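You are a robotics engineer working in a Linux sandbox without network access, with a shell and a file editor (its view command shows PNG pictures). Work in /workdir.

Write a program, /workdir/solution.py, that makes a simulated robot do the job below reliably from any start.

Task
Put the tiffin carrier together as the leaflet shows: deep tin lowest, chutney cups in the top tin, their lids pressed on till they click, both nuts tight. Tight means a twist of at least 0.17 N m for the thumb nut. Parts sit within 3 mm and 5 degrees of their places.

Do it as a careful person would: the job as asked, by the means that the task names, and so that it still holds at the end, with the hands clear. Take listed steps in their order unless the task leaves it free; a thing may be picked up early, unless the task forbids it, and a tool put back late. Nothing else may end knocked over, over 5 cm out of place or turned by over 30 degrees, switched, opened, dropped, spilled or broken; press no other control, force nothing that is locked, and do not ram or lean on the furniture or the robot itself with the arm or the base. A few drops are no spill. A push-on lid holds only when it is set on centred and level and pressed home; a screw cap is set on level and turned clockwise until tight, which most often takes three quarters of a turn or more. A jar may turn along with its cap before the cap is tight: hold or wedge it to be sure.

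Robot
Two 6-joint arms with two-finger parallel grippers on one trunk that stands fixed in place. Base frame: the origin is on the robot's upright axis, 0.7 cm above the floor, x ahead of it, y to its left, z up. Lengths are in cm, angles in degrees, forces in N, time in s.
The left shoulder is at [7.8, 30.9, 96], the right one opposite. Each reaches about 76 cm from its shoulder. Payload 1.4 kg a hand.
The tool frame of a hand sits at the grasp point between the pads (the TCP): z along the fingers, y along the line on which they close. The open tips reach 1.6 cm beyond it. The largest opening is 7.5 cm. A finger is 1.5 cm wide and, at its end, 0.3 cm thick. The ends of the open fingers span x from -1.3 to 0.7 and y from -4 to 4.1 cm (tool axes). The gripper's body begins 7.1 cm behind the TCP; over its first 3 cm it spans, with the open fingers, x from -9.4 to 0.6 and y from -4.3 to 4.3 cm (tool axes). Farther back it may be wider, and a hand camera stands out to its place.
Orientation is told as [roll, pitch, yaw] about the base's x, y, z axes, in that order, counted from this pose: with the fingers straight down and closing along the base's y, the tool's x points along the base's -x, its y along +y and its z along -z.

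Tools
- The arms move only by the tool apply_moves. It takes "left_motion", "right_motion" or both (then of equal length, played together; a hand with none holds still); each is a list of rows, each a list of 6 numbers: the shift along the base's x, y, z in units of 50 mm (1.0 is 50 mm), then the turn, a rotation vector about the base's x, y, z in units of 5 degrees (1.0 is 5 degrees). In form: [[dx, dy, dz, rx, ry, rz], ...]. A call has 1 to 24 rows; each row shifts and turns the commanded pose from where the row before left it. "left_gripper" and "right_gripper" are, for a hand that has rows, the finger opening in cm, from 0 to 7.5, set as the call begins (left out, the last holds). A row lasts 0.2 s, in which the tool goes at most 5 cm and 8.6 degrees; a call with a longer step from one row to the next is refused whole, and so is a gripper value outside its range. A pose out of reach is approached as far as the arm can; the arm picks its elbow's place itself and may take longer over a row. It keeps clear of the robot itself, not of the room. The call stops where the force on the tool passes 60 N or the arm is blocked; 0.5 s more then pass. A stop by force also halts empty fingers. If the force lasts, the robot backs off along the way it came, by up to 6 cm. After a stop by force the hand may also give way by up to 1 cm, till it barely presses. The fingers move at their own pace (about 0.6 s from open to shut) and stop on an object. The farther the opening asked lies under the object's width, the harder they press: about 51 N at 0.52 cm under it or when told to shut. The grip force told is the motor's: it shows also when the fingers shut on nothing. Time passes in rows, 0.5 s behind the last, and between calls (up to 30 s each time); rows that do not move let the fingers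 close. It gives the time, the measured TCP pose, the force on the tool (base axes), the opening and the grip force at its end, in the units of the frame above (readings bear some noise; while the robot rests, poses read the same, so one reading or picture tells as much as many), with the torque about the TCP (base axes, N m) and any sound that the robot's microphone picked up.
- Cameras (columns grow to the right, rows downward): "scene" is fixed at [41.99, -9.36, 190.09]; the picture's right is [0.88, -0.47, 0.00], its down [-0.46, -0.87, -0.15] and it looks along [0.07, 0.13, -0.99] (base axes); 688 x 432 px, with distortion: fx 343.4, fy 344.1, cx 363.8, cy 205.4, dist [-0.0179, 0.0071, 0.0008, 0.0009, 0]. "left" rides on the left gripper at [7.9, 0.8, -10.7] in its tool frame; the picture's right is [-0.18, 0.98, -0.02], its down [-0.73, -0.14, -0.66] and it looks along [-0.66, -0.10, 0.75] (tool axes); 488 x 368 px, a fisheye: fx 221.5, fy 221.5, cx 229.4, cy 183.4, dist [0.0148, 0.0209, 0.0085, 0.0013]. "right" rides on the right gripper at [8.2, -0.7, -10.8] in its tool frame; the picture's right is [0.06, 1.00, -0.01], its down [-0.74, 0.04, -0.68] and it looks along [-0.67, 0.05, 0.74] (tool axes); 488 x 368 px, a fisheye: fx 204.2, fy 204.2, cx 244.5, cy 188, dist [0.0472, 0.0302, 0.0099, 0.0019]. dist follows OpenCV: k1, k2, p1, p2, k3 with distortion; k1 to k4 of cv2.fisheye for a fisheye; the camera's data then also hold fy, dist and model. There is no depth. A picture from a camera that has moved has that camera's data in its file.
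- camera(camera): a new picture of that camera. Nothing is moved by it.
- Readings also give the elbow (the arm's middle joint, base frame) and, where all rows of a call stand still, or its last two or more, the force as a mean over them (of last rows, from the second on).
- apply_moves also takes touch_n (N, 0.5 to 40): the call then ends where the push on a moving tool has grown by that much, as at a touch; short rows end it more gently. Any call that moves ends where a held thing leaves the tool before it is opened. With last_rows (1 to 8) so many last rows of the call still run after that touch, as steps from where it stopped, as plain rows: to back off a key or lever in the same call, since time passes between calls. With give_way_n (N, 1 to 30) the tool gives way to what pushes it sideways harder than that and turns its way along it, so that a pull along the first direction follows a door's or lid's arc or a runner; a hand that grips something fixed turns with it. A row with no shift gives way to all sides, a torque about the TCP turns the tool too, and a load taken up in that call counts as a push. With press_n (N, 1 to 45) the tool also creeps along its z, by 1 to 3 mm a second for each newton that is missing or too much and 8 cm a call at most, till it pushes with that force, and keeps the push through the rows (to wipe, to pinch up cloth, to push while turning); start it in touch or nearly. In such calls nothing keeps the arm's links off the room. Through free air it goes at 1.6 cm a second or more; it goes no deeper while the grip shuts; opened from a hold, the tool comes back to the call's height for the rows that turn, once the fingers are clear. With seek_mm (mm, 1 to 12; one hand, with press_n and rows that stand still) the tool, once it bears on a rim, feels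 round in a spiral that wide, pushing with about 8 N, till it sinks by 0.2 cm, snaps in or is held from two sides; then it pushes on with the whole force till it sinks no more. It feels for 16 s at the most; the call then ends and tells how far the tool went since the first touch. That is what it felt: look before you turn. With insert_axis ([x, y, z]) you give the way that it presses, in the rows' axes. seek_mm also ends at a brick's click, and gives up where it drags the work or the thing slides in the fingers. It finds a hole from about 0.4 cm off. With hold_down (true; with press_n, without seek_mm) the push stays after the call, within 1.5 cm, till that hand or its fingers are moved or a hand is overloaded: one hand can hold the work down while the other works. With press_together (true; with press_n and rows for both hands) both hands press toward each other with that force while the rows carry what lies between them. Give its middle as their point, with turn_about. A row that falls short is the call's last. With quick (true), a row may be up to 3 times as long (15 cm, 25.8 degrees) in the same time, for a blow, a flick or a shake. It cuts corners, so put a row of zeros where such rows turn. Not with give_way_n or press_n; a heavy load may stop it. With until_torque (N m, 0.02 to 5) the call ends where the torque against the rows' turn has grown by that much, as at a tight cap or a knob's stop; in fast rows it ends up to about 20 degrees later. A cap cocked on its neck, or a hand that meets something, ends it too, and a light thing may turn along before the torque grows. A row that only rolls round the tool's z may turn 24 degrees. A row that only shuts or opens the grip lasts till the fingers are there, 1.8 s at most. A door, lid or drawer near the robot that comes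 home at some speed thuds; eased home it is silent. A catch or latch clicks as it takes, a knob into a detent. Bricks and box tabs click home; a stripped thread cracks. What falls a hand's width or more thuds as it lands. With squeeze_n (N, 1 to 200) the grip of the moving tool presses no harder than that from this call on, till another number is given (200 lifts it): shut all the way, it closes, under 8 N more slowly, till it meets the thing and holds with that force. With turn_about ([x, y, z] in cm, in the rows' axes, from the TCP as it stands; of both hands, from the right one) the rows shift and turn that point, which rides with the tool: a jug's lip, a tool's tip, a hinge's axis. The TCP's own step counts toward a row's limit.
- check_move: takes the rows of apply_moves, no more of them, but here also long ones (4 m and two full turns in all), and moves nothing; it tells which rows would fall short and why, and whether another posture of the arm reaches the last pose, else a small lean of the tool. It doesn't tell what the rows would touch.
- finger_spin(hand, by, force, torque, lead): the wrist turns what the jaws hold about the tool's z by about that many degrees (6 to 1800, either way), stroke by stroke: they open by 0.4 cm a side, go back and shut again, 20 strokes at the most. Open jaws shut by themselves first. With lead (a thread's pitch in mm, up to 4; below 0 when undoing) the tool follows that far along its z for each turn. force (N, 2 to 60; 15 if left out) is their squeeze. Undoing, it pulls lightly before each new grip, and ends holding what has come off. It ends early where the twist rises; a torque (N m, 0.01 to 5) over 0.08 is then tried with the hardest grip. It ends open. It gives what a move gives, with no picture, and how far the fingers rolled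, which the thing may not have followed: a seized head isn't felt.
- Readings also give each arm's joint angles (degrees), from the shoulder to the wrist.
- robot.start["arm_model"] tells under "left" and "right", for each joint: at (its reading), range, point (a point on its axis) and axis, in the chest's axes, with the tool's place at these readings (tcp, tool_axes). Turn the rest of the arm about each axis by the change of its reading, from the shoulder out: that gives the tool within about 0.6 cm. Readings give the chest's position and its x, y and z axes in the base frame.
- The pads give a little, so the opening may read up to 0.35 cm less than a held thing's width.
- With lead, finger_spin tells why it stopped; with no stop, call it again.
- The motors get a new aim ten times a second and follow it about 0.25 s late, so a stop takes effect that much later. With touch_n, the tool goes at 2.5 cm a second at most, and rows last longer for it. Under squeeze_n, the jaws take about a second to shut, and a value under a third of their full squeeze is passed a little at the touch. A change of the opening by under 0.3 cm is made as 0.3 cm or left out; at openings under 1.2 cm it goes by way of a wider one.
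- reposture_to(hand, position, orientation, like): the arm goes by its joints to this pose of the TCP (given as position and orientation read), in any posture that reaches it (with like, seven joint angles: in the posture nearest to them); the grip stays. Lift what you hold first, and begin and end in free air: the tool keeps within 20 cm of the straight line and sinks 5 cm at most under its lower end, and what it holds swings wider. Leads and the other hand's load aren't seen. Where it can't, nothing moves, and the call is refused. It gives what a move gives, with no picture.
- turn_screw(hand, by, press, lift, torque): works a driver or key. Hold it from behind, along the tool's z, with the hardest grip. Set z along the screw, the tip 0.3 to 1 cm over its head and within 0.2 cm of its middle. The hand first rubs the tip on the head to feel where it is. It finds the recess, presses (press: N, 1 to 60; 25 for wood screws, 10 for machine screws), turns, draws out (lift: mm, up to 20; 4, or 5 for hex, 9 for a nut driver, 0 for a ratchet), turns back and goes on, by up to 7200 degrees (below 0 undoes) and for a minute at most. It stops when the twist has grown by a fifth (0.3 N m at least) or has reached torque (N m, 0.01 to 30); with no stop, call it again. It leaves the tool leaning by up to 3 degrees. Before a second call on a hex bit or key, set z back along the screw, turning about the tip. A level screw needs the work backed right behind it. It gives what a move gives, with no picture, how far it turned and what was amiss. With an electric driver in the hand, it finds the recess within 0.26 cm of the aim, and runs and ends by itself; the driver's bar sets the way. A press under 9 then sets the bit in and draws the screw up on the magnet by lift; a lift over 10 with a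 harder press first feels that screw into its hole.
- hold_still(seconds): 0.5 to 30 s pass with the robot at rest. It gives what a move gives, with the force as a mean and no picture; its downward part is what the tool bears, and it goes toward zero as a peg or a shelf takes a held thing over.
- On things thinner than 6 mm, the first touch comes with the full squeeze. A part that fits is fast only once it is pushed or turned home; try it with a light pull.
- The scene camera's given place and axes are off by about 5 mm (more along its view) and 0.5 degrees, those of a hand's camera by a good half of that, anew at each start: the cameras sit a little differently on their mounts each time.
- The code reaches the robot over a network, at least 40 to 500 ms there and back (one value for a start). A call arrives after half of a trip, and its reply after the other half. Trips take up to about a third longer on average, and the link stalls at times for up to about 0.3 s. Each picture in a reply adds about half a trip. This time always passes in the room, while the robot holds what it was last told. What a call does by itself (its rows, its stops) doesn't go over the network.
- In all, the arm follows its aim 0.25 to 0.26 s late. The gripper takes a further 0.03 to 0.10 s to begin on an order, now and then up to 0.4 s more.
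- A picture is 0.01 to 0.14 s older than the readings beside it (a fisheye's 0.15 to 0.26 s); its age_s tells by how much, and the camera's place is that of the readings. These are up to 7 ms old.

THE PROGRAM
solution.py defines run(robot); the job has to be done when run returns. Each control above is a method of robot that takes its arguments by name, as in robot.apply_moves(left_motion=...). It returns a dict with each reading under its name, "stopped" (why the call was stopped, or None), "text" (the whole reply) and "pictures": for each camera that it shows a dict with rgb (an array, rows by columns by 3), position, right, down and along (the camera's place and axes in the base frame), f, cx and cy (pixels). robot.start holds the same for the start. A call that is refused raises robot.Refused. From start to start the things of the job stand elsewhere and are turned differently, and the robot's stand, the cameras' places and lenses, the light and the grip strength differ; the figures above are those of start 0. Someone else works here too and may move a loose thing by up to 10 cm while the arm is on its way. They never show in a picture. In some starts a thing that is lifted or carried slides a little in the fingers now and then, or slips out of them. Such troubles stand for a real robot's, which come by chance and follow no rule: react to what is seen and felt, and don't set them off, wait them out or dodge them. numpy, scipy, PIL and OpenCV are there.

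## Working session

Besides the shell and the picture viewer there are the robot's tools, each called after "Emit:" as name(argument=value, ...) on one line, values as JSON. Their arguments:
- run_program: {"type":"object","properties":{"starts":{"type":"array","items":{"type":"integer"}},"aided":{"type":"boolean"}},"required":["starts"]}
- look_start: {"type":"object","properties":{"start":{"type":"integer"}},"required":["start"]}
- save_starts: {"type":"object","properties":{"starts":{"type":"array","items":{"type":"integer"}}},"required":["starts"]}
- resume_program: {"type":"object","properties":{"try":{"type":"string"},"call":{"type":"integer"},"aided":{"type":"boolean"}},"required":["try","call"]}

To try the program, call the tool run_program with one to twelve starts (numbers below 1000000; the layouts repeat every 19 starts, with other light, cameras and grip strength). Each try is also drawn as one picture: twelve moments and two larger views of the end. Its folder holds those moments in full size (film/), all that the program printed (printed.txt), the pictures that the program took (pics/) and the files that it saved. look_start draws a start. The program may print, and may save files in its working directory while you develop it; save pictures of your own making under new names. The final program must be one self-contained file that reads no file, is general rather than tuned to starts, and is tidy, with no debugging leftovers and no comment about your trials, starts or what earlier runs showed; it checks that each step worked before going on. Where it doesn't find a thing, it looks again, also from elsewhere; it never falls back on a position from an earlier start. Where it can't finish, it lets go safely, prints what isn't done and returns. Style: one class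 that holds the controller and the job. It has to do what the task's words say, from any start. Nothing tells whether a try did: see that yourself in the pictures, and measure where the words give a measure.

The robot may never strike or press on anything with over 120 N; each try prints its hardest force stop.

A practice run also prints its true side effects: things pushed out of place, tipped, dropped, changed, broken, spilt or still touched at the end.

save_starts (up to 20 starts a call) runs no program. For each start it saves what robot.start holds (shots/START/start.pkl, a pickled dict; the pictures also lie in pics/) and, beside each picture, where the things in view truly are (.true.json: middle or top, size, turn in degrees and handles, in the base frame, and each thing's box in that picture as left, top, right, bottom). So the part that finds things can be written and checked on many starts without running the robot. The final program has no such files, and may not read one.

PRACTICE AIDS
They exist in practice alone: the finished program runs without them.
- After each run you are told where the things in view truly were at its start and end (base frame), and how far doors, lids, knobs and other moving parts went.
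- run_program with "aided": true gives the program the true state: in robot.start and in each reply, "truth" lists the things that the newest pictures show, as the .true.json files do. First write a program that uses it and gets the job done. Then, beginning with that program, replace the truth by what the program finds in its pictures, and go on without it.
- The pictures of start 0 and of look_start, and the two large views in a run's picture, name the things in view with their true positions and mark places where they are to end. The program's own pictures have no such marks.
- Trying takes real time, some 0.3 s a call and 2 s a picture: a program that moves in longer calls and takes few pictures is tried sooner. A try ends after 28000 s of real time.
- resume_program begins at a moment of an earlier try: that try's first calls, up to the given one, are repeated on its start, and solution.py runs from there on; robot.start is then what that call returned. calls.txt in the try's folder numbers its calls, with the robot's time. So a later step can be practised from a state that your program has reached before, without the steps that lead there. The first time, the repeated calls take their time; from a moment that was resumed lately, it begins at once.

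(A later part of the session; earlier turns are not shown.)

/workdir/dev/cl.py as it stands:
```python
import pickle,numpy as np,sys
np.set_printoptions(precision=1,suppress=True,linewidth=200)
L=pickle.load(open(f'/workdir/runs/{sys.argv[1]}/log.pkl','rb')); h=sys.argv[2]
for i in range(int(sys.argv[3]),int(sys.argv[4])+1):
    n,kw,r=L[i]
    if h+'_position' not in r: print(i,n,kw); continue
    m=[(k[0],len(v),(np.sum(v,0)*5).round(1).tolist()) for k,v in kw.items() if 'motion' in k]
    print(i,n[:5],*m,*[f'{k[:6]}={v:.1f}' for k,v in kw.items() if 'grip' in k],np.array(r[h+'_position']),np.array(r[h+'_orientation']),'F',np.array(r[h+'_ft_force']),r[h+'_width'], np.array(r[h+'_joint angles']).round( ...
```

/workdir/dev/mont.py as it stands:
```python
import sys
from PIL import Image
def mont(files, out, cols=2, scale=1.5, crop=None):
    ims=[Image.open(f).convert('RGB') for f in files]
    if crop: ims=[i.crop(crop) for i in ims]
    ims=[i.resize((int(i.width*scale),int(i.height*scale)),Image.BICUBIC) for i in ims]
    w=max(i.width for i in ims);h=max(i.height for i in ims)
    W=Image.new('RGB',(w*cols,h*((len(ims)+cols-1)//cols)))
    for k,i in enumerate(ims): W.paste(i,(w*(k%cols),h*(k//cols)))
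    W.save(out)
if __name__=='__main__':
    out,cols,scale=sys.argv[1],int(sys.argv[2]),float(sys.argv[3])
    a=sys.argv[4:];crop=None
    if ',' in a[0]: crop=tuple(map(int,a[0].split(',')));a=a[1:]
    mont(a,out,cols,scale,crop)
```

```bash
cd /workdir/dev; OMP_NUM_THREADS=1 python cl.py 037_start131 right 192 212 j; ls ../runs/037_start131/ | head -50 | tr '\n' ' '; grep -n "def hand_blocks" -A22 ../src/b_shapes.py
```

```text
192 apply ('r', 1, [-0.1, -0.0, -0.2, 0.0, 0.2, -0.0]) [ 43.9 -36.2  79.8] [  3.5 -26.   79. ] F [ 1.2 -1.4  0.3] 5.15 [-14.  38.   0.  96.  51.  64. -95.]
193 apply ('r', 1, [-0.0, -0.0, -0.2, -0.0, 0.1, 0.0]) [ 43.9 -36.3  79.6] [  3.4 -26.   79.1] F [ 0.4 -0.1 -0.2] 5.15 [-14.  39.   0.  96.  51.  64. -95.]
194 apply ('l', 1, [0.0, 0.0, 0.0, 0.0, 0.0, 0.0]) [ 43.9 -36.3  79.6] [  3.4 -26.   79.1] F [ 0.8 -0.3  1. ] 5.15 [-14.  39.   0.  96.  51.  64. -95.]
195 camera {'camera': 'right'}
196 apply ('r', 11, [-0.1, 0.1, 0.0, -1.2, 4.9, 80.7]) [ 43.9 -36.   79.4] [  5.4 -25.5 101. ] F [-2.1 -0.1  0.7] 5.15 [ -12.   45.    0.   86.   65.   69. -118.]
197 apply ('r', 9, [-0.1, 0.2, 0.0, -0.5, 5.9, 70.5]) [ 43.9 -35.9  79.4] [  5.5 -25.3 101.2] F [-1.2 -0.1 -0.3] 5.15 [ -12.   45.    0.   86.   65.   69. -118.]
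198 apply ('r', 9, [-0.1, 0.1, 0.0, -0.5, 6.0, 70.4]) [ 44.  -35.9  79.4] [  5.6 -25.1 101.5] F [ 3.7 -1.3 -0.7] 5.15 [ -12.   45.    0.   86.   65.   70. -118.]
199 apply ('r', 9, [-0.2, 0.1, 0.0, -0.4, 6.1, 70.2]) [ 44.  -35.8  79.3] [  5.8 -24.9 101.8] F [-1.2 -0.2  0.2] 5.15 [ -12.   45.    0.   86.   65.   70. -118.]
200 apply ('r', 9, [-0.2, 0.1, 0.0, -0.3, 6.2, 70.1]) [ 44.  -35.8  79.3] [  5.9 -24.6 102. ] F [-0.6  0.3  0.8] 5.15 [ -12.   45.    0.   86.   65.   70. -118.]
201 apply ('r', 9, [-0.2, 0.1, 0.0, -0.2, 6.4, 70.0]) [ 44.  -35.7  79.3] [  5.8 -24.6 102.1] F [ 2.6 -0.8 -0.3] 5.15 [ -11.   45.    0.   86.   65.   70. -118.]
202 apply ('r', 9, [-0.2, 0.0, 0.0, -0.3, 6.4, 69.9]) [ 44.  -35.6  79.3] [  6.  -24.4 102.4] F [-1.7  0.2 -0.1] 5.15 [ -11.   45.    0.   86.   65.   70. -118.]
203 apply ('r', 9, [-0.2, -0.0, 0.0, -0.2, 6.6, 69.8]) [ 44.  -35.5  79.3] [  6.1 -24.2 102.7] F [-1.6  0.2  0. ] 5.15 [ -11.   45.    0.   86.   65.   71. -118.]
204 apply ('r', 9, [-0.2, -0.1, 0.0, -0.2, 6.7, 69.6]) [ 44.  -35.4  79.3] [  6.2 -24.1 102.9] F [-1.3  0.  -0.1] 5.15 [ -11.   45.    0.   86.   66.   71. -118.]
205 apply ('r', 9, [-0.2, -0.1, 0.0, -0.1, 6.7, 69.5]) [ 44.  -35.3  79.4] [  6.3 -23.9 103.2] F [ 3.1 -0.3 -2.1] 5.15 [ -10.   45.    0.   86.   66.   71. -118.]
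206 apply ('r', 9, [-0.2, -0.2, 0.0, -0.1, 6.9, 69.3]) [ 44.  -35.2  79.3] [  6.3 -23.9 103.3] F [-1.6  0.4  0.6] 5.15 [ -10.   45.    0.   86.   66.   71. -118.]
207 apply ('r', 9, [-0.2, -0.2, 0.0, -0.1, 6.9, 69.3]) [ 44.  -35.1  79.3] [  6.8 -23.8 103.4] F [-3.5 -0.1  0.2] 5.15 [ -10.   45.    0.   85.   66.   71. -118.]
208 apply ('r', 9, [-0.2, -0.2, 0.0, 0.2, 6.9, 69.1]) [ 44.  -35.   79.3] [  7.1 -23.6 103.7] F [-1.8  0.5  0.1] 5.15 [ -10.   45.    0.   85.   66.   72. -118.]
209 apply ('r', 9, [-0.2, -0.3, 0.0, 0.3, 7.1, 69.0]) [ 44.  -34.9  79.3] [  7.1 -23.6 103.8] F [-0.6 -0.4  0.5] 5.15 [ -10.   45.    0.   85.   66.   72. -118.]
210 apply ('r', 9, [-0.2, -0.3, 0.0, 0.3, 7.1, 68.9]) [ 44.  -34.8  79.3] [  7.3 -23.5 104. ] F [-1.7  0.5  0.6] 5.15 [  -9.   45.    0.   85.   66.   72. -118.]
211 apply ('r', 9, [-0.2, -0.4, 0.0, 0.4, 7.1, 68.8]) [ 44.2 -34.8  79.4] [  7.3 -23.2 104.3] F [ 4.7 -1.2 -1.5] 5.15 [  -9.   46.    0.   84.   67.   72. -118.]
212 apply ('r', 3, [3.6, 2.4, 0.1, -0.4, -2.0, -22.9]) [ 47.6 -32.3  79.2] [  5.4 -22.5  82.5] F [-3.1 -0.4  0.2] 5.15 [ -6.  46.   0.  83.  56.  68. -91.]
calls.txt cp_01.pkl cp_02.pkl cp_03.pkl cp_04.pkl cp_05.pkl cp_07.pkl film film.png log.pkl out.txt ov_0004.jpg ov_0007.jpg ov_0010.jpg ov_0013.jpg ov_0016.jpg ov_0019.jpg ov_0023.jpg ov_0026.jpg ov_0029.jpg ov_0032.jpg ov_0035.jpg ov_0041.jpg ov_0050.jpg ov_0065.jpg ov_0073.jpg ov_0076.jpg ov_0079.jpg ov_0082.jpg ov_0085.jpg ov_0088.jpg ov_0092.jpg ov_0095.jpg ov_0098.jpg ov_0101.jpg ov_0104.jpg ov_0109.jpg ov_0113.jpg ov_0123.jpg ov_0138.jpg ov_0147.jpg ov_0150.jpg ov_0153.jpg ov_0156.jpg ov_0159.jpg ov_0162.jpg ov_0166.jpg ov_0169.jpg ov_0172.jpg ov_0175.jpg 245:def hand_blocks(width, mount):
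246-    """The hand as blocks in the tool's axes, each given by its corners, indexed along its three sides."""
247-    def box(xs, ys, zs):
248-        return np.array(list(itertools.product(xs, ys, zs)), float).reshape(2, 2, 2, 3)
249-
250-    blocks = [np.array([[[[x, side * (width / 2 + y), z] for y in (0, thick)] for x in (FINGER_BACK, far)]
251-                        for z, thick, far in sections])
252-              for side in (1, -1) for sections in zip(FINGER, FINGER[1:])]
253-    blocks += [box((-9.4, 0.7), (-4.4, 4.4), (-6.6, -10)), box((-7.6, -1.2), (-3.2, 3.2), (-10, -20)),
254-               box((-9.5, 0.7), (-5.2, 5.2), (-18, -30))]
255-    camera = carry(mount, box((-1.3, 1.3), (-1.3, 1.3), (-2.4, 0.2)))
256-    stalk = box((0, 1), (-0.5, 0.5), (-0.5, 0.5))
257-    stalk[0] += [-1.5, 0, -12.2]
258-    stalk[1] += camera.mean((0, 1, 2)) - [1, 0, 0]
259-    return blocks + [camera, stalk]
260-
261-
262-def hand_tubes(width, mount):
263-    """The hand and its wrist, more roughly, as tubes along the tool's z."""
264-    tubes = [(x, side * (width / 2 + y), 0, radius, low, high) for side in (1, -1) for x, y, radius, low, high in (
265-        (-0.3, 0.1, 0.9, -1, 1.6), (-1.2, 0.3, 1.7, -3.5, -1), (-2.5, 0.6, 3.0, -6.6, -3.5))]
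266-    x, y, z = mount[:3, 3]
267-    return np.array(tubes + [(-4.4, 0, 0, 6.0, -10, -6.6), (-4.4, 0, 0, 4.0, -14, -10), (-4.4, 0, 0, 6.5, -28, -14),
```

```bash
cd /workdir/dev; ls ../runs/037_start131/ | grep ov_ | tail -12 | tr '\n' ' '; rm -f /tmp/m.png; python mont.py /tmp/m.png 2 1.0 ../runs/037_start131/ov_0185.jpg ../runs/037_start131/ov_0195.jpg; sed -n '/def follow/,/def tie_in/p' ../src/d_estimate.py; sed -n '/def study/,/def follow/p' ../src/d_estimate.py
```

```text
ov_0229.jpg ov_0232.jpg ov_0235.jpg ov_0239.jpg ov_0242.jpg ov_0245.jpg ov_0248.jpg ov_0251.jpg ov_0256.jpg ov_0260.jpg ov_0270.jpg ov_0299.jpg     def follow(self, part, views, slacks):
        """Finds a part that may have moved, with all that rides on it. The least of the slacks that explains
        the pictures counts. Returns the share of its outline that was found, 0 if it is gone, or None if it is out of sight."""
        before = best = self.snapshot()
        best_share, best_rank, best_weight = 0.0, None, 0.0
        for rank, slack in enumerate(slacks):
            self.restore(before)
            if rank > 1:
                self.seek(part, views, slack)
            self.loosen(part, slacks[min(rank, 1)])
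            share, weight = self.study(views, self.family(part))
            if weight < 20 and rank == 0:
                return None
            # The wider the search and the shorter the outline, the more of it meets some edge by chance.
            chance = (0.26 + (part.parent not in self.arms) * 10 * min(rank, 2) / (weight + 40)) * (0.6 if part.dim else 1)
            shrunk = max(1.0, (rank > 1) * best_weight / (weight + 1)) ** 0.4
            if share > max(chance, 1.03 * shrunk * best_share + 5 / (weight + 1)):
                best, best_share, best_rank, best_weight = self.snapshot(), share, rank, weight
            if best_share > (0.64 if rank else 0.72) or rank == 1 and best_rank == 0 and best_share > 0.5:
                break
        self.restore(best)
        if best_share and part.kind in LUGGED:
            self.find_lugs(part, views)
        return best_share

    def tie_in(self, view, parts):
    def study(self, views, parts, distrust=0):
        """Improves the estimate by the parts' outlines. Tells what share of them the pictures bore out,
        and how much of them there was to be seen."""
        borne, weight = 0.0, 10.0
        for view in views:
            eye = self.locate_camera(view)[0][:3, 3]
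            for part in sorted(parts, key=lambda part: norm(self.where(part)[:3, 3] - eye) / RADIUS[part.kind]):
                found = self.match(view, part)
                if found:
                    if found.weight > 15 and found.share > 0.32 and found.surprise < 30:
                        self.absorb(found.slope, found.noise + distrust, found.information, found.evidence)
                    borne += found.weight * found.share / (1 + (found.surprise / 35) ** 2)
                    weight += found.weight
        return borne / weight, weight - 10

    def follow(self, part, views, slacks):
```

View /tmp/m.png

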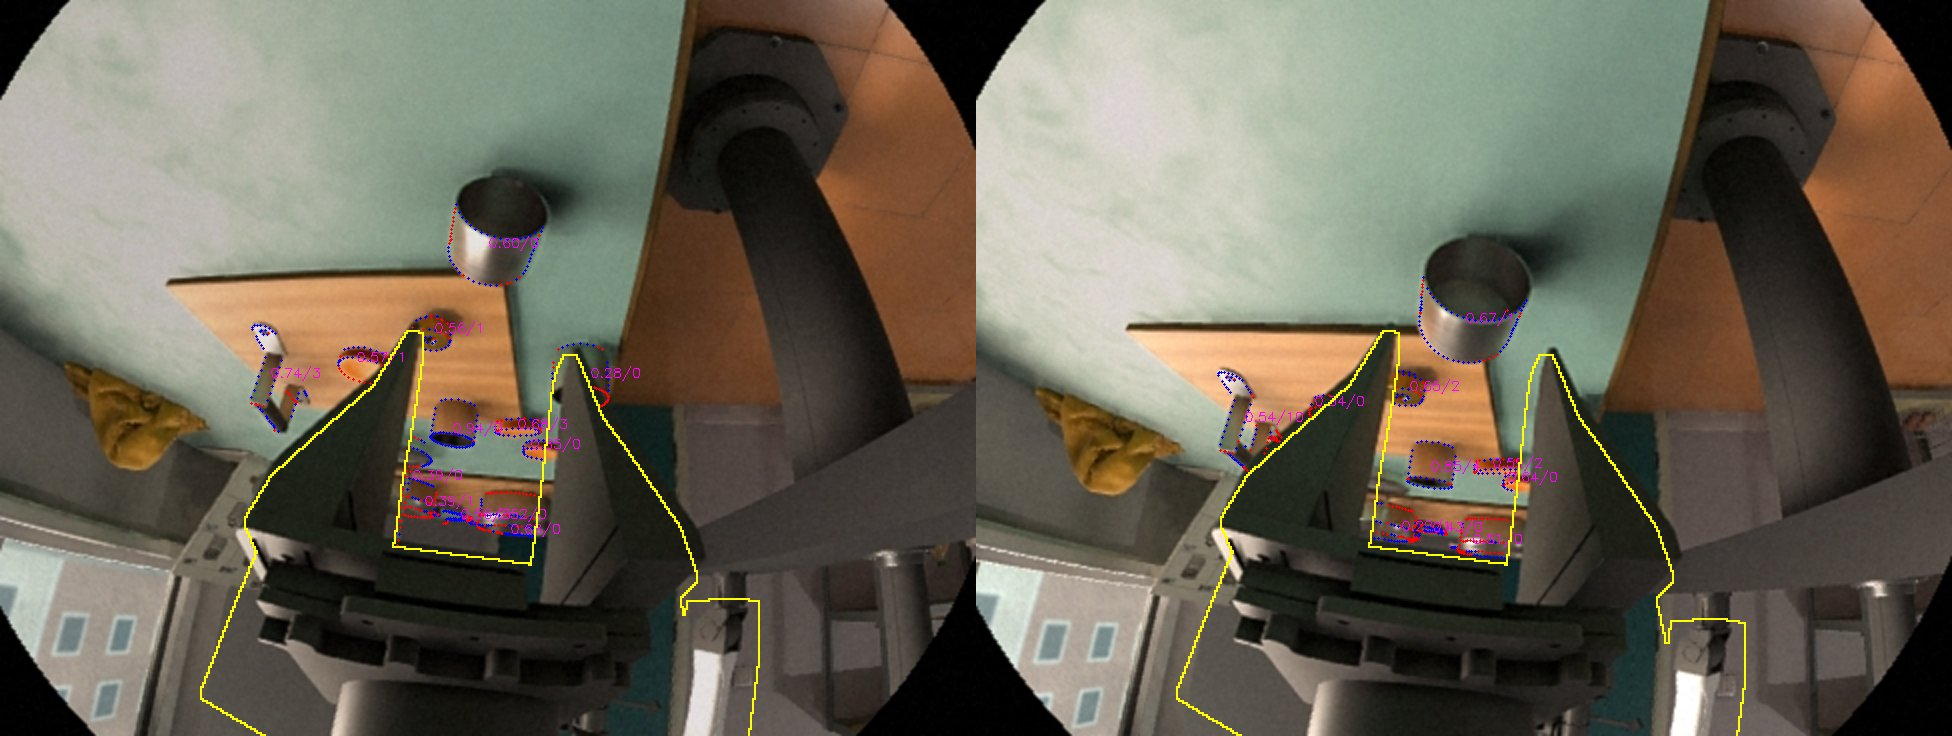

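```bash
cd /workdir; sed -n 1,215p src/b_shapes.py
```

```text
# ---------------------------------------------------------------- shapes of the parts and of the hand

SPAN = 6.95  # from the carrier's axis to a rod
TINS = ('deep tin', 'shallow tin', 'top tin')
LUGGED = TINS + ('tiffin lid',)
KIT = ('frame', 'top tin', 'tiffin lid', 'deep tin', 'shallow tin', 'handle') + 3 * ('cup lid',) + 3 * ('cup',) + 2 * ('nut',)
HEIGHT = {'frame': 16.0, 'deep tin': 5.6, 'shallow tin': 3.85, 'top tin': 5.0, 'tiffin lid': 2.48,
          'handle': 4.93, 'cup': 3.1, 'cup lid': 0.87, 'nut': 1.35}
# How high each part sits on the finished carrier.
STACK = {'deep tin': 0.95, 'shallow tin': 6.17, 'top tin': 9.67, 'tiffin lid': 14.1, 'handle': 14.87, 'nut': 15.2}
FRAME = Record(disc=5.8, top=1.27, rod=0.275, tab=1.14, tab_end=8.0, tab_top=0.3)
TIN = Record(rim=5.86, mouth=5.64, wall=5.76, foot=0.5, band=1.57, floor=0.7, lug_drop=0.78, lug=0.81, hole=0.37)
SEAT = Record(out=3.17, inner=2.03, outer=2.25, top=1.12)
LID = Record(rim=5.84, top=0.78, dish=4.33, dish_top=0.72, lug=0.85, lug_top=0.77, knob=0.9, plug=5.55)
HANDLE = Record(tab_top=0.32, half=1.01, hole=0.35, post=3.45, post_half=0.72, bar=0.68, bar_level=4.22)
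CUP = Record(rim=1.95, mouth=1.78, wall=1.9)
CAP = Record(rim=2.13, foot=2.13, rest=2.58)
NUT = Record(head=1.2, neck=0.5, boss=0.68, hole=0.37, rest=15.7, drop=0.3)
# The points by which a part is lined up: the holes for the rods, or else its middle.
MARKS = {kind: np.array([[SPAN, 0, z], [-SPAN, 0, z]]) for kind, z in (
    *((tin, HEIGHT[tin] - TIN.lug_drop) for tin in TINS), ('tiffin lid', LID.lug_top), ('handle', HANDLE.tab_top))}
MARKS.update({kind: np.zeros((1, 3)) for kind in ('cup', 'cup lid', 'nut')})
# How wide a part is where it is held, and how hard it is squeezed.
GRIPS = {**dict.fromkeys(TINS, (0.27, 200)), 'frame': (0.5, 200), 'tiffin lid': (1.9, 200), 'handle': (1.5, 200),
         'cup': (3.8, 28), 'cup lid': (4.1, 14), 'nut': (2.4, 25)}
# Parts that can be stood up when they lie on their side: how far along their axis they are held for that,
# how wide they are there, how high their axis then lies, and at what lean they may be let go.
FALLEN = {'handle': Record(middle=2.0, width=0.3, height=0.9, lean=10),
          'cup': Record(middle=1.55, width=3.8, height=1.9, lean=22),
          'nut': Record(middle=0.92, width=2.4, height=1.2, lean=22)}
TOPPLED = 65  # the lean from which on a part counts as lying on its side
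# How far from its seat a small part may seem once it has gone in: sideways and upward.
ENTERED = {'cup': (0.75, 0.25), 'cup lid': (0.7, 0.25), 'nut': (0.55, 0.7)}
# The same once it is let go: sideways, downward, upward, and by its lean. A lid may yet lean on its cup.
SEATED = {'cup lid': (0.4, -0.5, 0.56, 13), 'nut': (0.75, -0.9, 0.7, 15)}
TILTS = (0, 10, 18, 25, 31, 37, 43, 49, 54)  # by which the fingers may point forward
BACK_TILT = 45  # by which they may point backward
NUT_OPENING, LUG_OPENING = 3.7, 2.6
PITCH = 0.1
FREE_TURNS = 4.0  # that a nut makes before it can meet the handle
STROKE_STEP = 3
# Twists as the arm feels them, in N m. They include its friction, and leave a margin over the 0.17 asked for.
SNUG, SLIPPING, TIGHT = 0.18, 0.27, 0.37
HAND_GAP, HANDLE_GAP = 4.0, 0.9  # that the hand at a nut keeps from the other hand and from the handle
# Pairs of to-and-fro strokes that free a part which has caught: x, y and yaw in its own axes.
SHAKES = (((0, 0.3, 2.5), (0, -0.3, 2.5)), ((0.5, 0, 0), (0, 0.5, 0)), ((0.35, 0.35, 1.5), (0.35, -0.35, 1.5)))
RELEASE = 0.7  # by how much the fingers open to let go
# Cross-sections of a finger, as its z, its thickness and the x of its far edge.
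FINGER = np.array([(1.55, 0.2, -0.55), (-1.4, 0.66, -2.9), (-5.13, 2.22, -5.9), (-6.4, 2.38, -7.0)])
FINGER_BACK = 0.74
FINGERTIP = np.array([0.3, 0, 1.55])


def arc(centre, radius, step, sign=0, middle=0.0, half=180.0):
    """Points and tangents of a level arc. Sign 1 tells that its inside is brighter, -1 its outside."""
    count = max(4, round(2 * half * DEG * round(radius, 1) / step))
    out = heading(middle + half * ((2 * np.arange(count) + 1) / count - 1))
    return np.asarray(centre) + radius * out, np.cross(UP, out), sign, 1.0


def line(start, end, step):
    start, run = np.array(start, float), np.subtract(end, start)
    count = max(2, round(round(float(norm(run)), 1) / step))
    return start + np.outer((np.arange(count) + 0.5) / count, run), np.tile(unit(run), (count, 1)), 0, 1.0


def flanks(start, end, radius, eye, step):
    """The two lines that bound a cylinder, seen from the eye."""
    start, end = np.array(start, float), np.array(end, float)
    axis = unit(end - start)
    sight = eye - start - axis * ((eye - start) @ axis)
    near = min(0.9, radius / norm(sight))
    offsets = [radius * unit(near * unit(sight) + side * math.sqrt(1 - near ** 2) * np.cross(axis, unit(sight)))
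               for side in (1, -1)]
    return [line(start + offset, end + offset, step) for offset in offsets]


def faint(edges, trust=0.35):
    """Marks edges that often fail to show, as where steel mirrors what lies around it."""
    return [(*edge[:3], trust) for edge in edges]


def seat_places():
    return SEAT.out * heading([30, 150, 270])


def outline(kind, eye, step):
    """The edges that a part may show to an eye, in the part's own axes."""
    facing, top = bearing(eye), HEIGHT[kind]
    sidelong = eye[2] - top < 0.22 * norm(eye)

    def rim(radius, z, sign=0):
        return arc([0, 0, z], radius, step, sign)

    def brim(outer, inner):
        """A bright ring, which from afar or from the side shows as a single edge."""
        if step > 0.42 or sidelong:
            return [arc([0, 0, top], (3 * outer + inner) / 4, step if sidelong else step / 2)]
        return [rim(outer, top, 1), rim(inner, top, -1)]

    def foot(radius, z, half=60):
        return arc([0, 0, z], radius, step, 0, facing, half)

    def wall(radius, low, high):
        return flanks([0, 0, low], [0, 0, high], radius, eye, step)

    def lugs(z, radius, hole, half=115):
        return [edge for side in (1, -1) for edge in (
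            arc([side * SPAN, 0, z], radius, 0.6 * step, 0, 90 - 90 * side, half),
            arc([side * SPAN, 0, z], hole, 0.6 * step))]

    if kind == 'frame':
        edges = [rim(FRAME.disc, FRAME.top)] + faint([foot(FRAME.disc, 0, 50)])
        for side in (1, -1):
            x, z = side * SPAN, FRAME.tab_top
            edges += flanks([x, 0, 1.2], [x, 0, 12], FRAME.rod, eye, 1.5 * step)
            edges += flanks([x, 0, 12], [x, 0, top - 0.1], FRAME.rod, eye, 0.7 * step)
            edges += [arc([x, 0, top], 0.8 * FRAME.rod, step, 0, bearing([x, 0, 0] - eye), 40),
                      line([side * FRAME.tab_end, -0.6, z], [side * FRAME.tab_end, 0.6, z], step)]
            edges += [line([side * 6, y, z], [side * 7.5, y, z], step) for y in (FRAME.tab, -FRAME.tab)]
        return edges
    if kind in TINS:
        edges = brim(TIN.rim, TIN.mouth) + lugs(top - TIN.lug_drop, TIN.lug, TIN.hole)
        edges += faint([foot(TIN.rim, top - TIN.band), arc([0, 0, 0.85], TIN.mouth, 2 * step, 0, facing + 180, 100)])
        edges += faint([foot(TIN.wall, TIN.foot)], 0.5) + wall(TIN.wall, 0.7, top - TIN.band) + wall(TIN.rim, top - 1.4, top - 0.2)
        if kind == 'top tin':
            edges += faint([arc(seat + z * UP, radius, step, sign, bearing(eye - seat) + side, 85)
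                            for seat in seat_places() for radius, z, sign, side in (
                                (SEAT.inner, SEAT.top, 1, 0), (SEAT.outer, TIN.floor, -1, 0),
                                (SEAT.inner, TIN.floor, 1, 180), (SEAT.outer, SEAT.top, -1, 180))])
        return edges
    if kind == 'tiffin lid':
        edges = [rim(LID.knob, top)] + wall(LID.knob, 1.5, top - 0.15) + lugs(LID.lug_top, LID.lug, TIN.hole)
        if eye[2] - LID.top < 0.1 * norm(eye):
            return edges + [arc(LID.top * UP, LID.rim, 2 * step), foot(LID.plug, 0)] + wall(LID.plug, 0, 0.5)
        return edges + [rim(LID.rim, LID.top), rim(LID.dish, LID.dish_top)]
    if kind == 'handle':
        z = HANDLE.tab_top
        edges = lugs(z, HANDLE.half, HANDLE.hole, 90)
        edges += flanks([-3.2, 0, HANDLE.bar_level], [3.2, 0, HANDLE.bar_level], HANDLE.bar, eye, step)
        for side, flank in itertools.product((1, -1), repeat=2):
            x, y = side * HANDLE.post, flank * HANDLE.post_half
            edges += [line([side * 3.7, flank * HANDLE.half, z], [side * 6.3, flank * HANDLE.half, z], step),
                      line([x, y, 0.5], [x, y, top - 0.2], step), line([x, 0, top], [x, y, top], step)]
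        return edges
    if kind == 'cup':
        return brim(CUP.rim, CUP.mouth) + faint([foot(CUP.wall, 0)] + wall(CUP.wall, 0.2, top - 0.3), 0.6)
    if kind == 'cup lid':
        return [rim(CAP.rim, top), foot(CAP.foot, 0, 70)] + wall(CAP.foot, 0.1, top - 0.1)
    edges = wall(NUT.head, NUT.neck, top)
    if eye[2] < -0.2 * norm(eye):
        return [rim(NUT.head, NUT.neck), foot(NUT.head, top, 70), rim(NUT.hole, 0), rim(NUT.boss, 0)] + edges
    return [rim(NUT.head - 0.04, top), foot(NUT.head, NUT.neck, 70), rim(NUT.hole, top), foot(NUT.boss, 0)] + edges


def hallmark(kind):
    """The level edges by which a part is first noticed from above: its rim, or the handle's bar."""
    edges = outline(kind, 1000 * UP, 0.1)
    return {'handle': edges[4:6], 'tiffin lid': edges[-2:]}.get(kind, edges[:1])


def solids(kind):
    """A part as upright tubes: x, y, inner radius, outer radius, lowest z and highest z."""
    top = HEIGHT[kind]

    def pair(x, *tube):
        return [(x, 0, *tube), (-x, 0, *tube)]

    if kind == 'frame':
        tubes = [(0, 0, 0, 5.7, 0, 1.0)] + pair(SPAN, 0, FRAME.rod, 0, top) + pair(SPAN, 0, 1.05, 0, 0.25)
    elif kind in TINS:
        tubes = [(0, 0, TIN.mouth, 5.74, TIN.foot, top - 0.03), (0, 0, 0, 5.4, 0, 0.55)]
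        tubes += pair(SPAN, 0.4, 0.75, top - 1, top - 0.85)
    elif kind == 'tiffin lid':
        tubes = [(0, 0, 0, 5.7, 0, 0.65), (0, 0, 0, 0.8, 0.65, top - 0.05)] + pair(SPAN, 0.4, 0.75, 0.6, 0.72)
    elif kind == 'handle':
        tubes = [(x, 0, 0, 0.55, 3.7, 4.75) for x in np.linspace(-3, 3, 9)]
        tubes += [(x, y, 0, 0.15, 0, 4.8) for x in (3.45, -3.45) for y in (-0.5, -0.25, 0, 0.25, 0.5)]
        tubes += pair(4.5, 0, 0.9, 0, 0.25) + pair(5.7, 0, 0.9, 0, 0.25) + pair(SPAN, 0.4, 0.9, 0, 0.25)
    elif kind == 'cup':
        tubes = [(0, 0, 1.8, 1.87, 0, top - 0.03), (0, 0, 0, 1.8, 0, 0.1)]
    elif kind == 'cup lid':
        tubes = [(0, 0, 0, 2.08, 0, top - 0.05)]
    else:
        tubes = [(0, 0, 0, 1.17, NUT.neck, top - 0.03), (0, 0, 0, NUT.boss, 0, NUT.neck)]
    return np.array(tubes, float)


def skin(x, y, _, outer, low, high):
    """Points all over the outside of a tube."""
    return np.vstack([arc([x, y, z], outer, 0.6)[0] for z in np.linspace(low, high, 1 + round(high - low))])


SOLIDS = {kind: solids(kind) for kind in HEIGHT}
SKINS = {kind: [skin(*tube) for tube in tubes] for kind, tubes in SOLIDS.items()}
RADIUS = {kind: np.max(norm(tubes[:, :2]) + tubes[:, 3]) for kind, tubes in SOLIDS.items()}


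def hidden(points, eye, tubes):
    """Which points lie behind the tubes, seen from the eye."""
    sight = (eye - points)[:, None]
    start = points[:, None, :2] - tubes[:, :2]
    skip = 0.2 / norm(sight)
    inner, outer, low, high = tubes[:, 2:].T
    square, along = np.sum(sight[..., :2] ** 2, -1) + 1e-9, np.sum(start * sight[..., :2], -1)
    root = along ** 2 - square * (np.sum(start ** 2, -1) - outer ** 2)
    result = False
    for side in (1, -1):
        reach = (side * np.sqrt(root.clip(0)) - along) / square
        z = points[:, 2:] + reach * sight[..., 2]
        result = result | (root > 0) & (reach > skip) & (reach < 1) & (z > low) & (z < high)
    reach = (high - points[:, 2:]) / (sight[..., 2] + 1e-9)
    radius = norm(start + reach[..., None] * sight[..., :2])
    return np.any(result | (reach > skip) & (reach < 1) & (radius >= inner) & (radius < outer), 1)
```

```bash
cd /workdir; cat src/g_survey.py
```

```text
    # ------------------------------------------------------------ finding the parts

    def mask_parts(self, view):
        """Marks where a picture shows neither the robot nor a part that is known."""
        to_camera, covered = inverse(self.locate_camera(view)[0]), np.zeros(view.lit.shape, np.uint8)
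        for part in self.parts:
            frame = to_camera @ self.where(part)
            for piece in SKINS[part.kind]:
                cover(view, covered, carry(frame, self.scale * piece))
        view.bare = view.lit & np.isinf(view.depth) & (cv2.dilate(covered, np.ones((5, 5))) == 0)

    def lay_flat(self, view, z):
        """A picture laid onto a level plane, and for each cell how sharply and surely it shows there."""
        camera, slope = self.locate_camera(view)
        points = carry(inverse(camera), GRID + z * UP).astype(np.float32)
        pixels = project(view, points)
        sure = view.arm is None
        if view.arm and self.parts:
            frame, frame_slope = self.locate(self.parts[0])
            slope = adjoint(inverse(frame))[:2] @ (slope - frame_slope)
            sure = 1 / (1 + np.trace(slope @ self.covariance @ slope.T) / 0.6 ** 2) ** 2
        seen = lookup(view.bare, pixels) & (points[..., 2] > 0)
        return sample(view.smooth, pixels), sure * seen * (view.focal[0] / norm(points)) ** 2

    def map_ground(self, views):
        """Tells the boards from the bare table by their redder colour, and finds the table's front edge."""
        offsets = (GRID - self.where(self.frame)[:3, 3]) * [1, 1, 0]
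        middle, sums = norm((offsets - [4, 0, 0]) * [2, 1, 0]) < 38, 0
        for view in views:
            self.mask_parts(view)
            flat, weight = self.lay_flat(view, self.table + BOARD / 2)
            red = redness(flat)
            if np.count_nonzero(weight[middle]) > 0.3 * middle.sum():
                low, high = np.percentile(red[middle & (weight > 0)], [20, 93])
                sums = sums + np.dstack([weight * np.clip(4 * (red - low) / (high - low + 0.01) - 2, -1, 1), weight])
        sums = sums + 0.02 * cv2.GaussianBlur(sums, (0, 0), 10)
        self.wood = sums[..., 0] / (sums[..., 1] + 1e-4)
        bare = (cv2.dilate(self.wood, np.ones((3, 3))) < -0.5) & (norm(offsets) < 45)
        patches = cv2.connectedComponents(bare.astype(np.uint8))[1]
        ways = heading(np.arange(-30, 30, 0.5))
        edges = np.percentile(offsets[patches == np.bincount(patches[bare]).argmax()][::5] @ ways.T, 0.3, axis=0)
        self.inland = offsets @ ways[edges.argmax()] - edges.max()

    def peaks(self, score, part, count):
        """The places for a part, on the table and within reach, that score highest."""
        reached = np.min([norm((GRID - arm.foot)[..., :2]) for arm in self.arms], 0) < REACH
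        score, places = score * reached * (self.inland > -1), []
        for _ in range(count):
            place = GRID[np.unravel_index(score.argmax(), score.shape)]
            places.append(place + (self.table + BOARD / 2) * UP)
            score[norm(GRID - place) < 2 + RADIUS[part.kind] / 2] = 0
        return places

    def changes(self, part, view):
        """Places where the scene camera shows something of a part's size that was not there at first."""
        if self.backdrop is None:
            return []
        self.mask_parts(view)
        (now, weight), (first, _) = (self.lay_flat(each, self.table + 2 * BOARD) for each in (view, self.backdrop))
        around = cv2.medianBlur(now.astype(np.uint8), 41)
        border = norm(cv2.morphologyEx(around, cv2.MORPH_GRADIENT, np.ones((7, 7))))
        table = np.median(now[(self.wood < 0) & (abs(self.inland - 15) < 15)], 0)
        change = np.clip(np.min([norm(now - first), norm(now - around) - border, norm(now - table)], 0) - 20, 0, 30) * (weight > 0)
        score = cv2.GaussianBlur(change, (0, 0), 0.5 * RADIUS[part.kind] / CELL)
        score *= score == cv2.dilate(score, np.ones((9, 9)))
        return [place for place in self.peaks(score, part, 3) if on_grid(score, place) > 1.5]

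    def hints(self, part, views):
        """Places where the pictures hint at a part that stands upright, the likeliest first."""
        shown = max((each for each in self.family(part) if each is part or each.kind in TINS + ('tiffin lid',)),
                    key=lambda each: self.where(each)[2, 3])
        edges, votes, weights = bundle(hallmark(shown.kind)), 0, 5
        edges.points *= self.scale
        height = edges.points[0, 2] + (shown is not part) * shown.local[2, 3]
        for view in views:
            self.mask_parts(view)
            flat, weight = self.lay_flat(view, self.table + BOARD / 2 + height)
            score = likeness(flat, edges, range(0, 180, 12) if part.kind == 'handle' else [0])
            if part.kind == 'handle':  # its bar is dark
                light = flat.sum(-1) + 1
                score = score * (1.1 - cv2.GaussianBlur(light, (0, 0), 1.5) / cv2.blur(light, (25, 25)))
            votes, weights = votes + weight * cv2.dilate(score, np.ones((3, 3))), weights + weight
        return self.peaks(cv2.GaussianBlur(votes / weights, (0, 0), 1), part, 8)

    def by_sharpness(self, views, place):
        """The pictures that show a place most sharply, and the other ones."""
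        def sharpness(view):
            points = carry(inverse(self.locate_camera(view)[0]), place + 3 * heading(np.arange(0, 360, 45)))
            return np.mean(lookup(view.bare, project(view, points)) * view.focal[0] / norm(points))

        views = sorted(views, key=sharpness, reverse=True)
        count = 2 + sum(sharpness(view) > 0.6 * sharpness(views[0]) for view in views[2:4])
        return views[:count], views[count:]

    def colour(self, part, points, views):
        """The shares of red, green and blue at these points of a part."""
        colours = [np.ones(3)]
        for view in views:
            frame = inverse(self.locate_camera(view)[0]) @ self.where(part)
            pixels = project(view, carry(frame, self.scale * points))
            seen = lookup(view.bare, pixels) & ~hidden(points, inverse(frame)[:3, 3] / self.scale, SOLIDS[part.kind])
            colours += list(lookup(view.smooth, pixels[seen]) + 8)
        return np.mean(colours / np.sum(colours, 1)[:, None], 0)

    def contrast(self, part, views):
        """How much the colours within a part's outline differ from all those just around it."""
        differences = [0]
        for view in views:
            mask, frame = np.zeros(view.lit.shape, np.uint8), inverse(self.locate_camera(view)[0]) @ self.where(part)
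            cover(view, mask, carry(frame, self.scale * np.vstack(SKINS[part.kind])))
            ring = cv2.dilate(mask, np.ones((11, 11))) > cv2.dilate(mask, np.ones((7, 7)))
            inside, around = (view.smooth[area & view.bare][::2] for area in (cv2.erode(mask, np.ones((3, 3))) > 0, ring))
            if len(inside) and len(around):
                differences += list(np.percentile(norm(inside[:, None] - around), 8, axis=1))
        return np.median(differences)

    def seats_greenness(self, tin, views):
        """How much greener a tin is where the rings for the cups should be than right across from there."""
        rings = np.vstack([arc(seat + SEAT.top * UP, (SEAT.inner + SEAT.outer) / 2, 0.3)[0] for seat in seat_places()])
        return (self.colour(tin, rings, views) - self.colour(tin, rings * [-1, -1, 1], views))[1]

    def oddness(self, part, views, fallen):
        """How much a part's place and colour speak against it: lids are orange, cups steel, nuts brass, the handle's bar black."""
        place = self.where(part)
        lowest = carry(place, self.scale * np.vstack(SKINS[part.kind]))[:, 2].min()
        leeway = 0.7 if self.frame in self.parts and part is not self.frame else 2.5
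        face = SKINS['handle'][4] if part.kind == 'handle' else arc(HEIGHT[part.kind] * UP, 0.6 * RADIUS[part.kind], 0.3)[0]
        red, green, blue = self.colour(part, face, views)
        tint = {'cup lid': red - green - 0.07, 'cup': green - red + 0.07, 'nut': 2 * green - blue - red - 0.05,
                'handle': 0.2 - 2 * np.ptp([red, green, blue])}.get(part.kind, 0)
        if part.kind == 'top tin':
            tint = 12 * (self.seats_greenness(part, views) - 0.008)
        middle, room = carry(place, [self.scale * HEIGHT[part.kind] / 2 * UP]), min(1.2, 0.4 * HEIGHT[part.kind])
        taken = self.clearance(middle, self.obstacles(self.family(part))) < room or any(
            norm(gap(place, self.where(other))[:3]) < 1.5 for other in self.parts if other.parent is None and other is not part)
        afloat = abs(lowest - self.table - BOARD / 2) - leeway
        poised = min(slant(place) - 53, abs(slant(place) - 90) - 12 if fallen else 180)
        pale = 15 - self.contrast(part, views) if RADIUS[part.kind] < 5 else 0
        return taken + np.maximum(0, [-tint, afloat, poised, pale]) @ [2, 0.4, 0.02, 0.02]

    def try_at(self, part, place, views, fallen):
        """Fits a part at a place, however it is turned or leans there, and rates the fit. One that has fallen may lie on its side."""
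        family, (sharp, blurred) = self.family(part), self.by_sharpness(views, place)
        if RADIUS[part.kind] > 5:
            guesses = [(level(place, yaw), spreads(1.0, 0.8, 0.15 if part is self.frame else 2, 9), 1)
                       for yaw in range(0, 360 if len(family) > 3 else 180, 20)]
        else:
            guesses = [(level(place), spreads(0.5, 0.5, lean, 0), 1 - lean / 250) for lean in (2, 12)]
            if part.kind == 'nut':
                guesses += [(pose(place + UP, turn(40 * DEG * heading(side))) @ pose(-UP), spreads(0.5, 0.5, 12, 0), 0.9)
                            for side in range(0, 360, 45)]
        if fallen and part.kind in FALLEN:
            lying = pose(FALLEN[part.kind].height * UP, turn([90 * DEG, 0, 0])) @ pose(-HEIGHT[part.kind] / 2 * UP)
            guesses += [(each @ lying, spreads(0.6, 0.6, 8, 3), 0.9) for each in all_round(place, 20)]
        before, fits = self.snapshot(), []
        for frame, deviations, favour in guesses:
            self.put(part, None, frame, deviations)
            fits.append((favour * self.study(sharp, family, ROUGH)[0], part.local, deviations))
            self.restore(before)
        self.put(part, None, *max(fits, key=lambda each: each[0])[1:])
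        if part.kind == 'top tin' and self.seats_greenness(part, sharp) < 0:
            part.local = part.local @ level([0, 0, 0], 180)
        share = self.study(sharp, family, ROUGH)[0]
        self.study(blurred, family, ROUGH)
        return share - self.oddness(part, sharp, fallen)

    def discover(self, part, views):
        """Looks in the pictures, of which the first is the scene camera's, for a part whose place is not known."""
        places = [(place, True) for place in self.changes(part, views[0])] + [(place, False) for place in self.hints(part, views)]
        former = self.where(part)[:3, 3] * [1, 1, 0] + (self.table + BOARD / 2) * UP
        self.parts += self.family(part)
        before, best, best_rating = self.snapshot(), None, 0.4
        for place, changed in places:
            self.restore(before)
            strayed = min(1.0, norm(place - former) / 40) if self.backdrop else 0
            rating = self.try_at(part, place, views, changed or 0 < strayed < 0.3) - 0.08 * strayed
            if rating > best_rating:
                best, best_rating = self.snapshot(), rating
            if rating > 0.62:
                break
        self.restore(best or before)
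        if best is None:
            self.forget(part)
        else:
            self.table = self.where(self.frame)[2, 3] if self.frame in self.parts else self.where(part)[2, 3] - BOARD

    def discover_all(self, views):
        """Finds the frame, with the help of other large parts if need be, and then the rest."""
        for part in 2 * self.kit[:3]:
            if self.frame not in self.parts and part not in self.parts and part.parent is None:
                self.discover(part, views)
        if self.frame in self.parts:
            if not self.wood.any():
                self.map_ground(views)
            for part in self.kit:
                if part not in self.parts:
                    self.discover(part, views)
            self.study(views, self.parts)

    def overlook(self, arm, x, y, azimuth, tilt, height=24):
        tools = [self.within_reach(arm, hand_pose([x, y, self.table + height + rise], azimuth, tilt)) for rise in (0, 2, 4, 6)]
        obstacles = self.obstacles()
        self.travel(arm, max(tools, key=lambda tool: -1 if tool is None else self.clearance(carry(tool, self.body(arm)), obstacles)))
        return self.take_picture(arm)

    def survey(self):
        """Looks over the whole table, from above and from several places of each hand, until every part is found."""
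        before, known = self.snapshot(), self.parts
        for aside, height in ((0, 24), (5, 22), (-5, 22)):
            self.clear_hands()
            views = [self.take_picture()]
            for arm in self.arms:
                side = -arm.mirror
                views += [self.overlook(arm, x + aside, side * (y + aside), side * azimuth, tilt, height)
                          for x, y, azimuth, tilt in OUTLOOKS]
                self.park(arm)
            self.restore(before)
            self.parts = list(known)
            for view in views[1:]:
                self.fit_fingers(view)
            for part in known:
                doubted = self.setbacks in (2, 4, 6) and part is not self.frame
                if part.parent is None and (doubted or not self.follow(part, views, SLID if part is self.frame else STIRRED[:2])):
                    self.forget(part)
            self.discover_all(views)
            for part in self.kit:
                if part not in self.parts and part.seat is not None and self.frame in self.parts:
                    self.put(part, self.frame, part.seat, STIRRED[1])  # it is not on the table, so look on the carrier
                    self.parts.append(part)
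            if len(self.parts) == len(self.kit):
                self.map_ground(views)
                if self.backdrop is None:
                    self.backdrop = view = views[0]
                    view.smooth[~view.bare] = cv2.inpaint(view.rgb, (~view.bare).astype(np.uint8), 3, cv2.INPAINT_TELEA)[~view.bare]
                return
        raise Trouble('not found: ' + ', '.join(part.kind for part in self.kit if part not in self.parts))

    def find_again(self, part, arm):
        """Looks for a part around the place where it was, and then everywhere."""
        place = self.where(part)[:3, 3]
        radial = bearing(place - arm.foot)
        self.set_fingers(arm, 7.5)
        views = [self.overlook(arm, *(place - 7 * heading(radial + 3 * aside))[:2], radial + aside, 20) for aside in (-20, 20)]
        self.park(arm)
        self.forget(part)
        for view in views:
            self.tie_in(view, self.parts)
        self.discover_all([self.take_picture()] + views)
        if part not in self.parts:
            self.survey()
        part.dim |= norm(self.where(part)[:3, 3] - place) < 0.8  # it has not moved, so it must show poorly
```

```bash
cd /workdir; grep -h "plan nut" runs/03[236]_*/out.txt | grep -o "tilt [0-9]*" | sort -k2 -n | uniq -c | tr '\n' ';'; echo; grep -h "^Setback" runs/03[236]_*/out.txt | cut -c1-90 | sort | uniq -c | sort -rn
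```

```text
     13 tilt 0;     11 tilt 10;     37 tilt 18;    199 tilt 25;     24 tilt 30;      1 tilt 31;     24 tilt 37;     30 tilt 43;     13 tilt 49;      1 tilt 54;
     12 Setback: the right arm finds no free path
     11 Setback: the nut does not go into its place
      8 Setback: a cup lid does not click
      7 Setback: the handle does not sit right
      6 Setback: no hand can take the nut to its place
      6 Setback: a nut is off its rod
      5 Setback: stopped in row 1 (left hand): the held thing left the tool; the commanded pose is
      5 Setback: no hand can take the cup to its place
      4 Setback: the fingers do not get down around the cup lid
      4 Setback: the cup cannot be stood up
      4 Setback: the carrier is not where it was
      3 Setback: there is no room to turn a nut
      3 Setback: the nut is not to be seen on the carrier
      3 Setback: the fingers missed the lug
      3 Setback: not found: frame, top tin, tiffin lid, deep tin, shallow tin, handle, cup lid, cu
      3 Setback: no hand can take the cup lid to its place
      2 Setback: the fingers do not get down around the nut
      2 Setback: the cup lid is not to be seen on the carrier
      2 Setback: the cup does not sit right
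      2 Setback: the cup does not go into its place
      2 Setback: stopped in row 5 (left hand): the held thing left the tool; the commanded pose is
      1 Setback: the top tin does not sit right
      1 Setback: the tiffin lid does not sit right
      1 Setback: the nut has slipped in the right hand
      1 Setback: the handle is not to be seen on the carrier
      1 Setback: the fingers missed the nut
      1 Setback: the fingers missed the handle
      1 Setback: the fingers missed the cup
      1 Setback: the deep tin does not sit right
      1 Setback: the cup is not to be seen on the carrier
      1 Setback: stopped in row 7 (right hand): the held thing left the tool; the commanded pose i
      1 Setback: stopped in row 4 (right hand): the held thing left the tool; the commanded pose i
      1 Setback: stopped in row 4 (left hand): the held thing left the tool; the commanded pose is
      1 Setback: stopped in row 24 (right hand): the force on the tool passed its limit at 80 N (t
      1 Setback: stopped in row 23 (right hand): the held thing left the tool; the commanded pose 
      1 Setback: stopped in row 2 (left hand): the held thing left the tool; the commanded pose is
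      1 Setback: stopped in row 16 (right hand): the held thing left the tool; the commanded pose 
      1 Setback: stopped in row 1 (right hand): the held thing left the tool; the commanded pose i
      1 Setback: no hand can take the handle to its place
```

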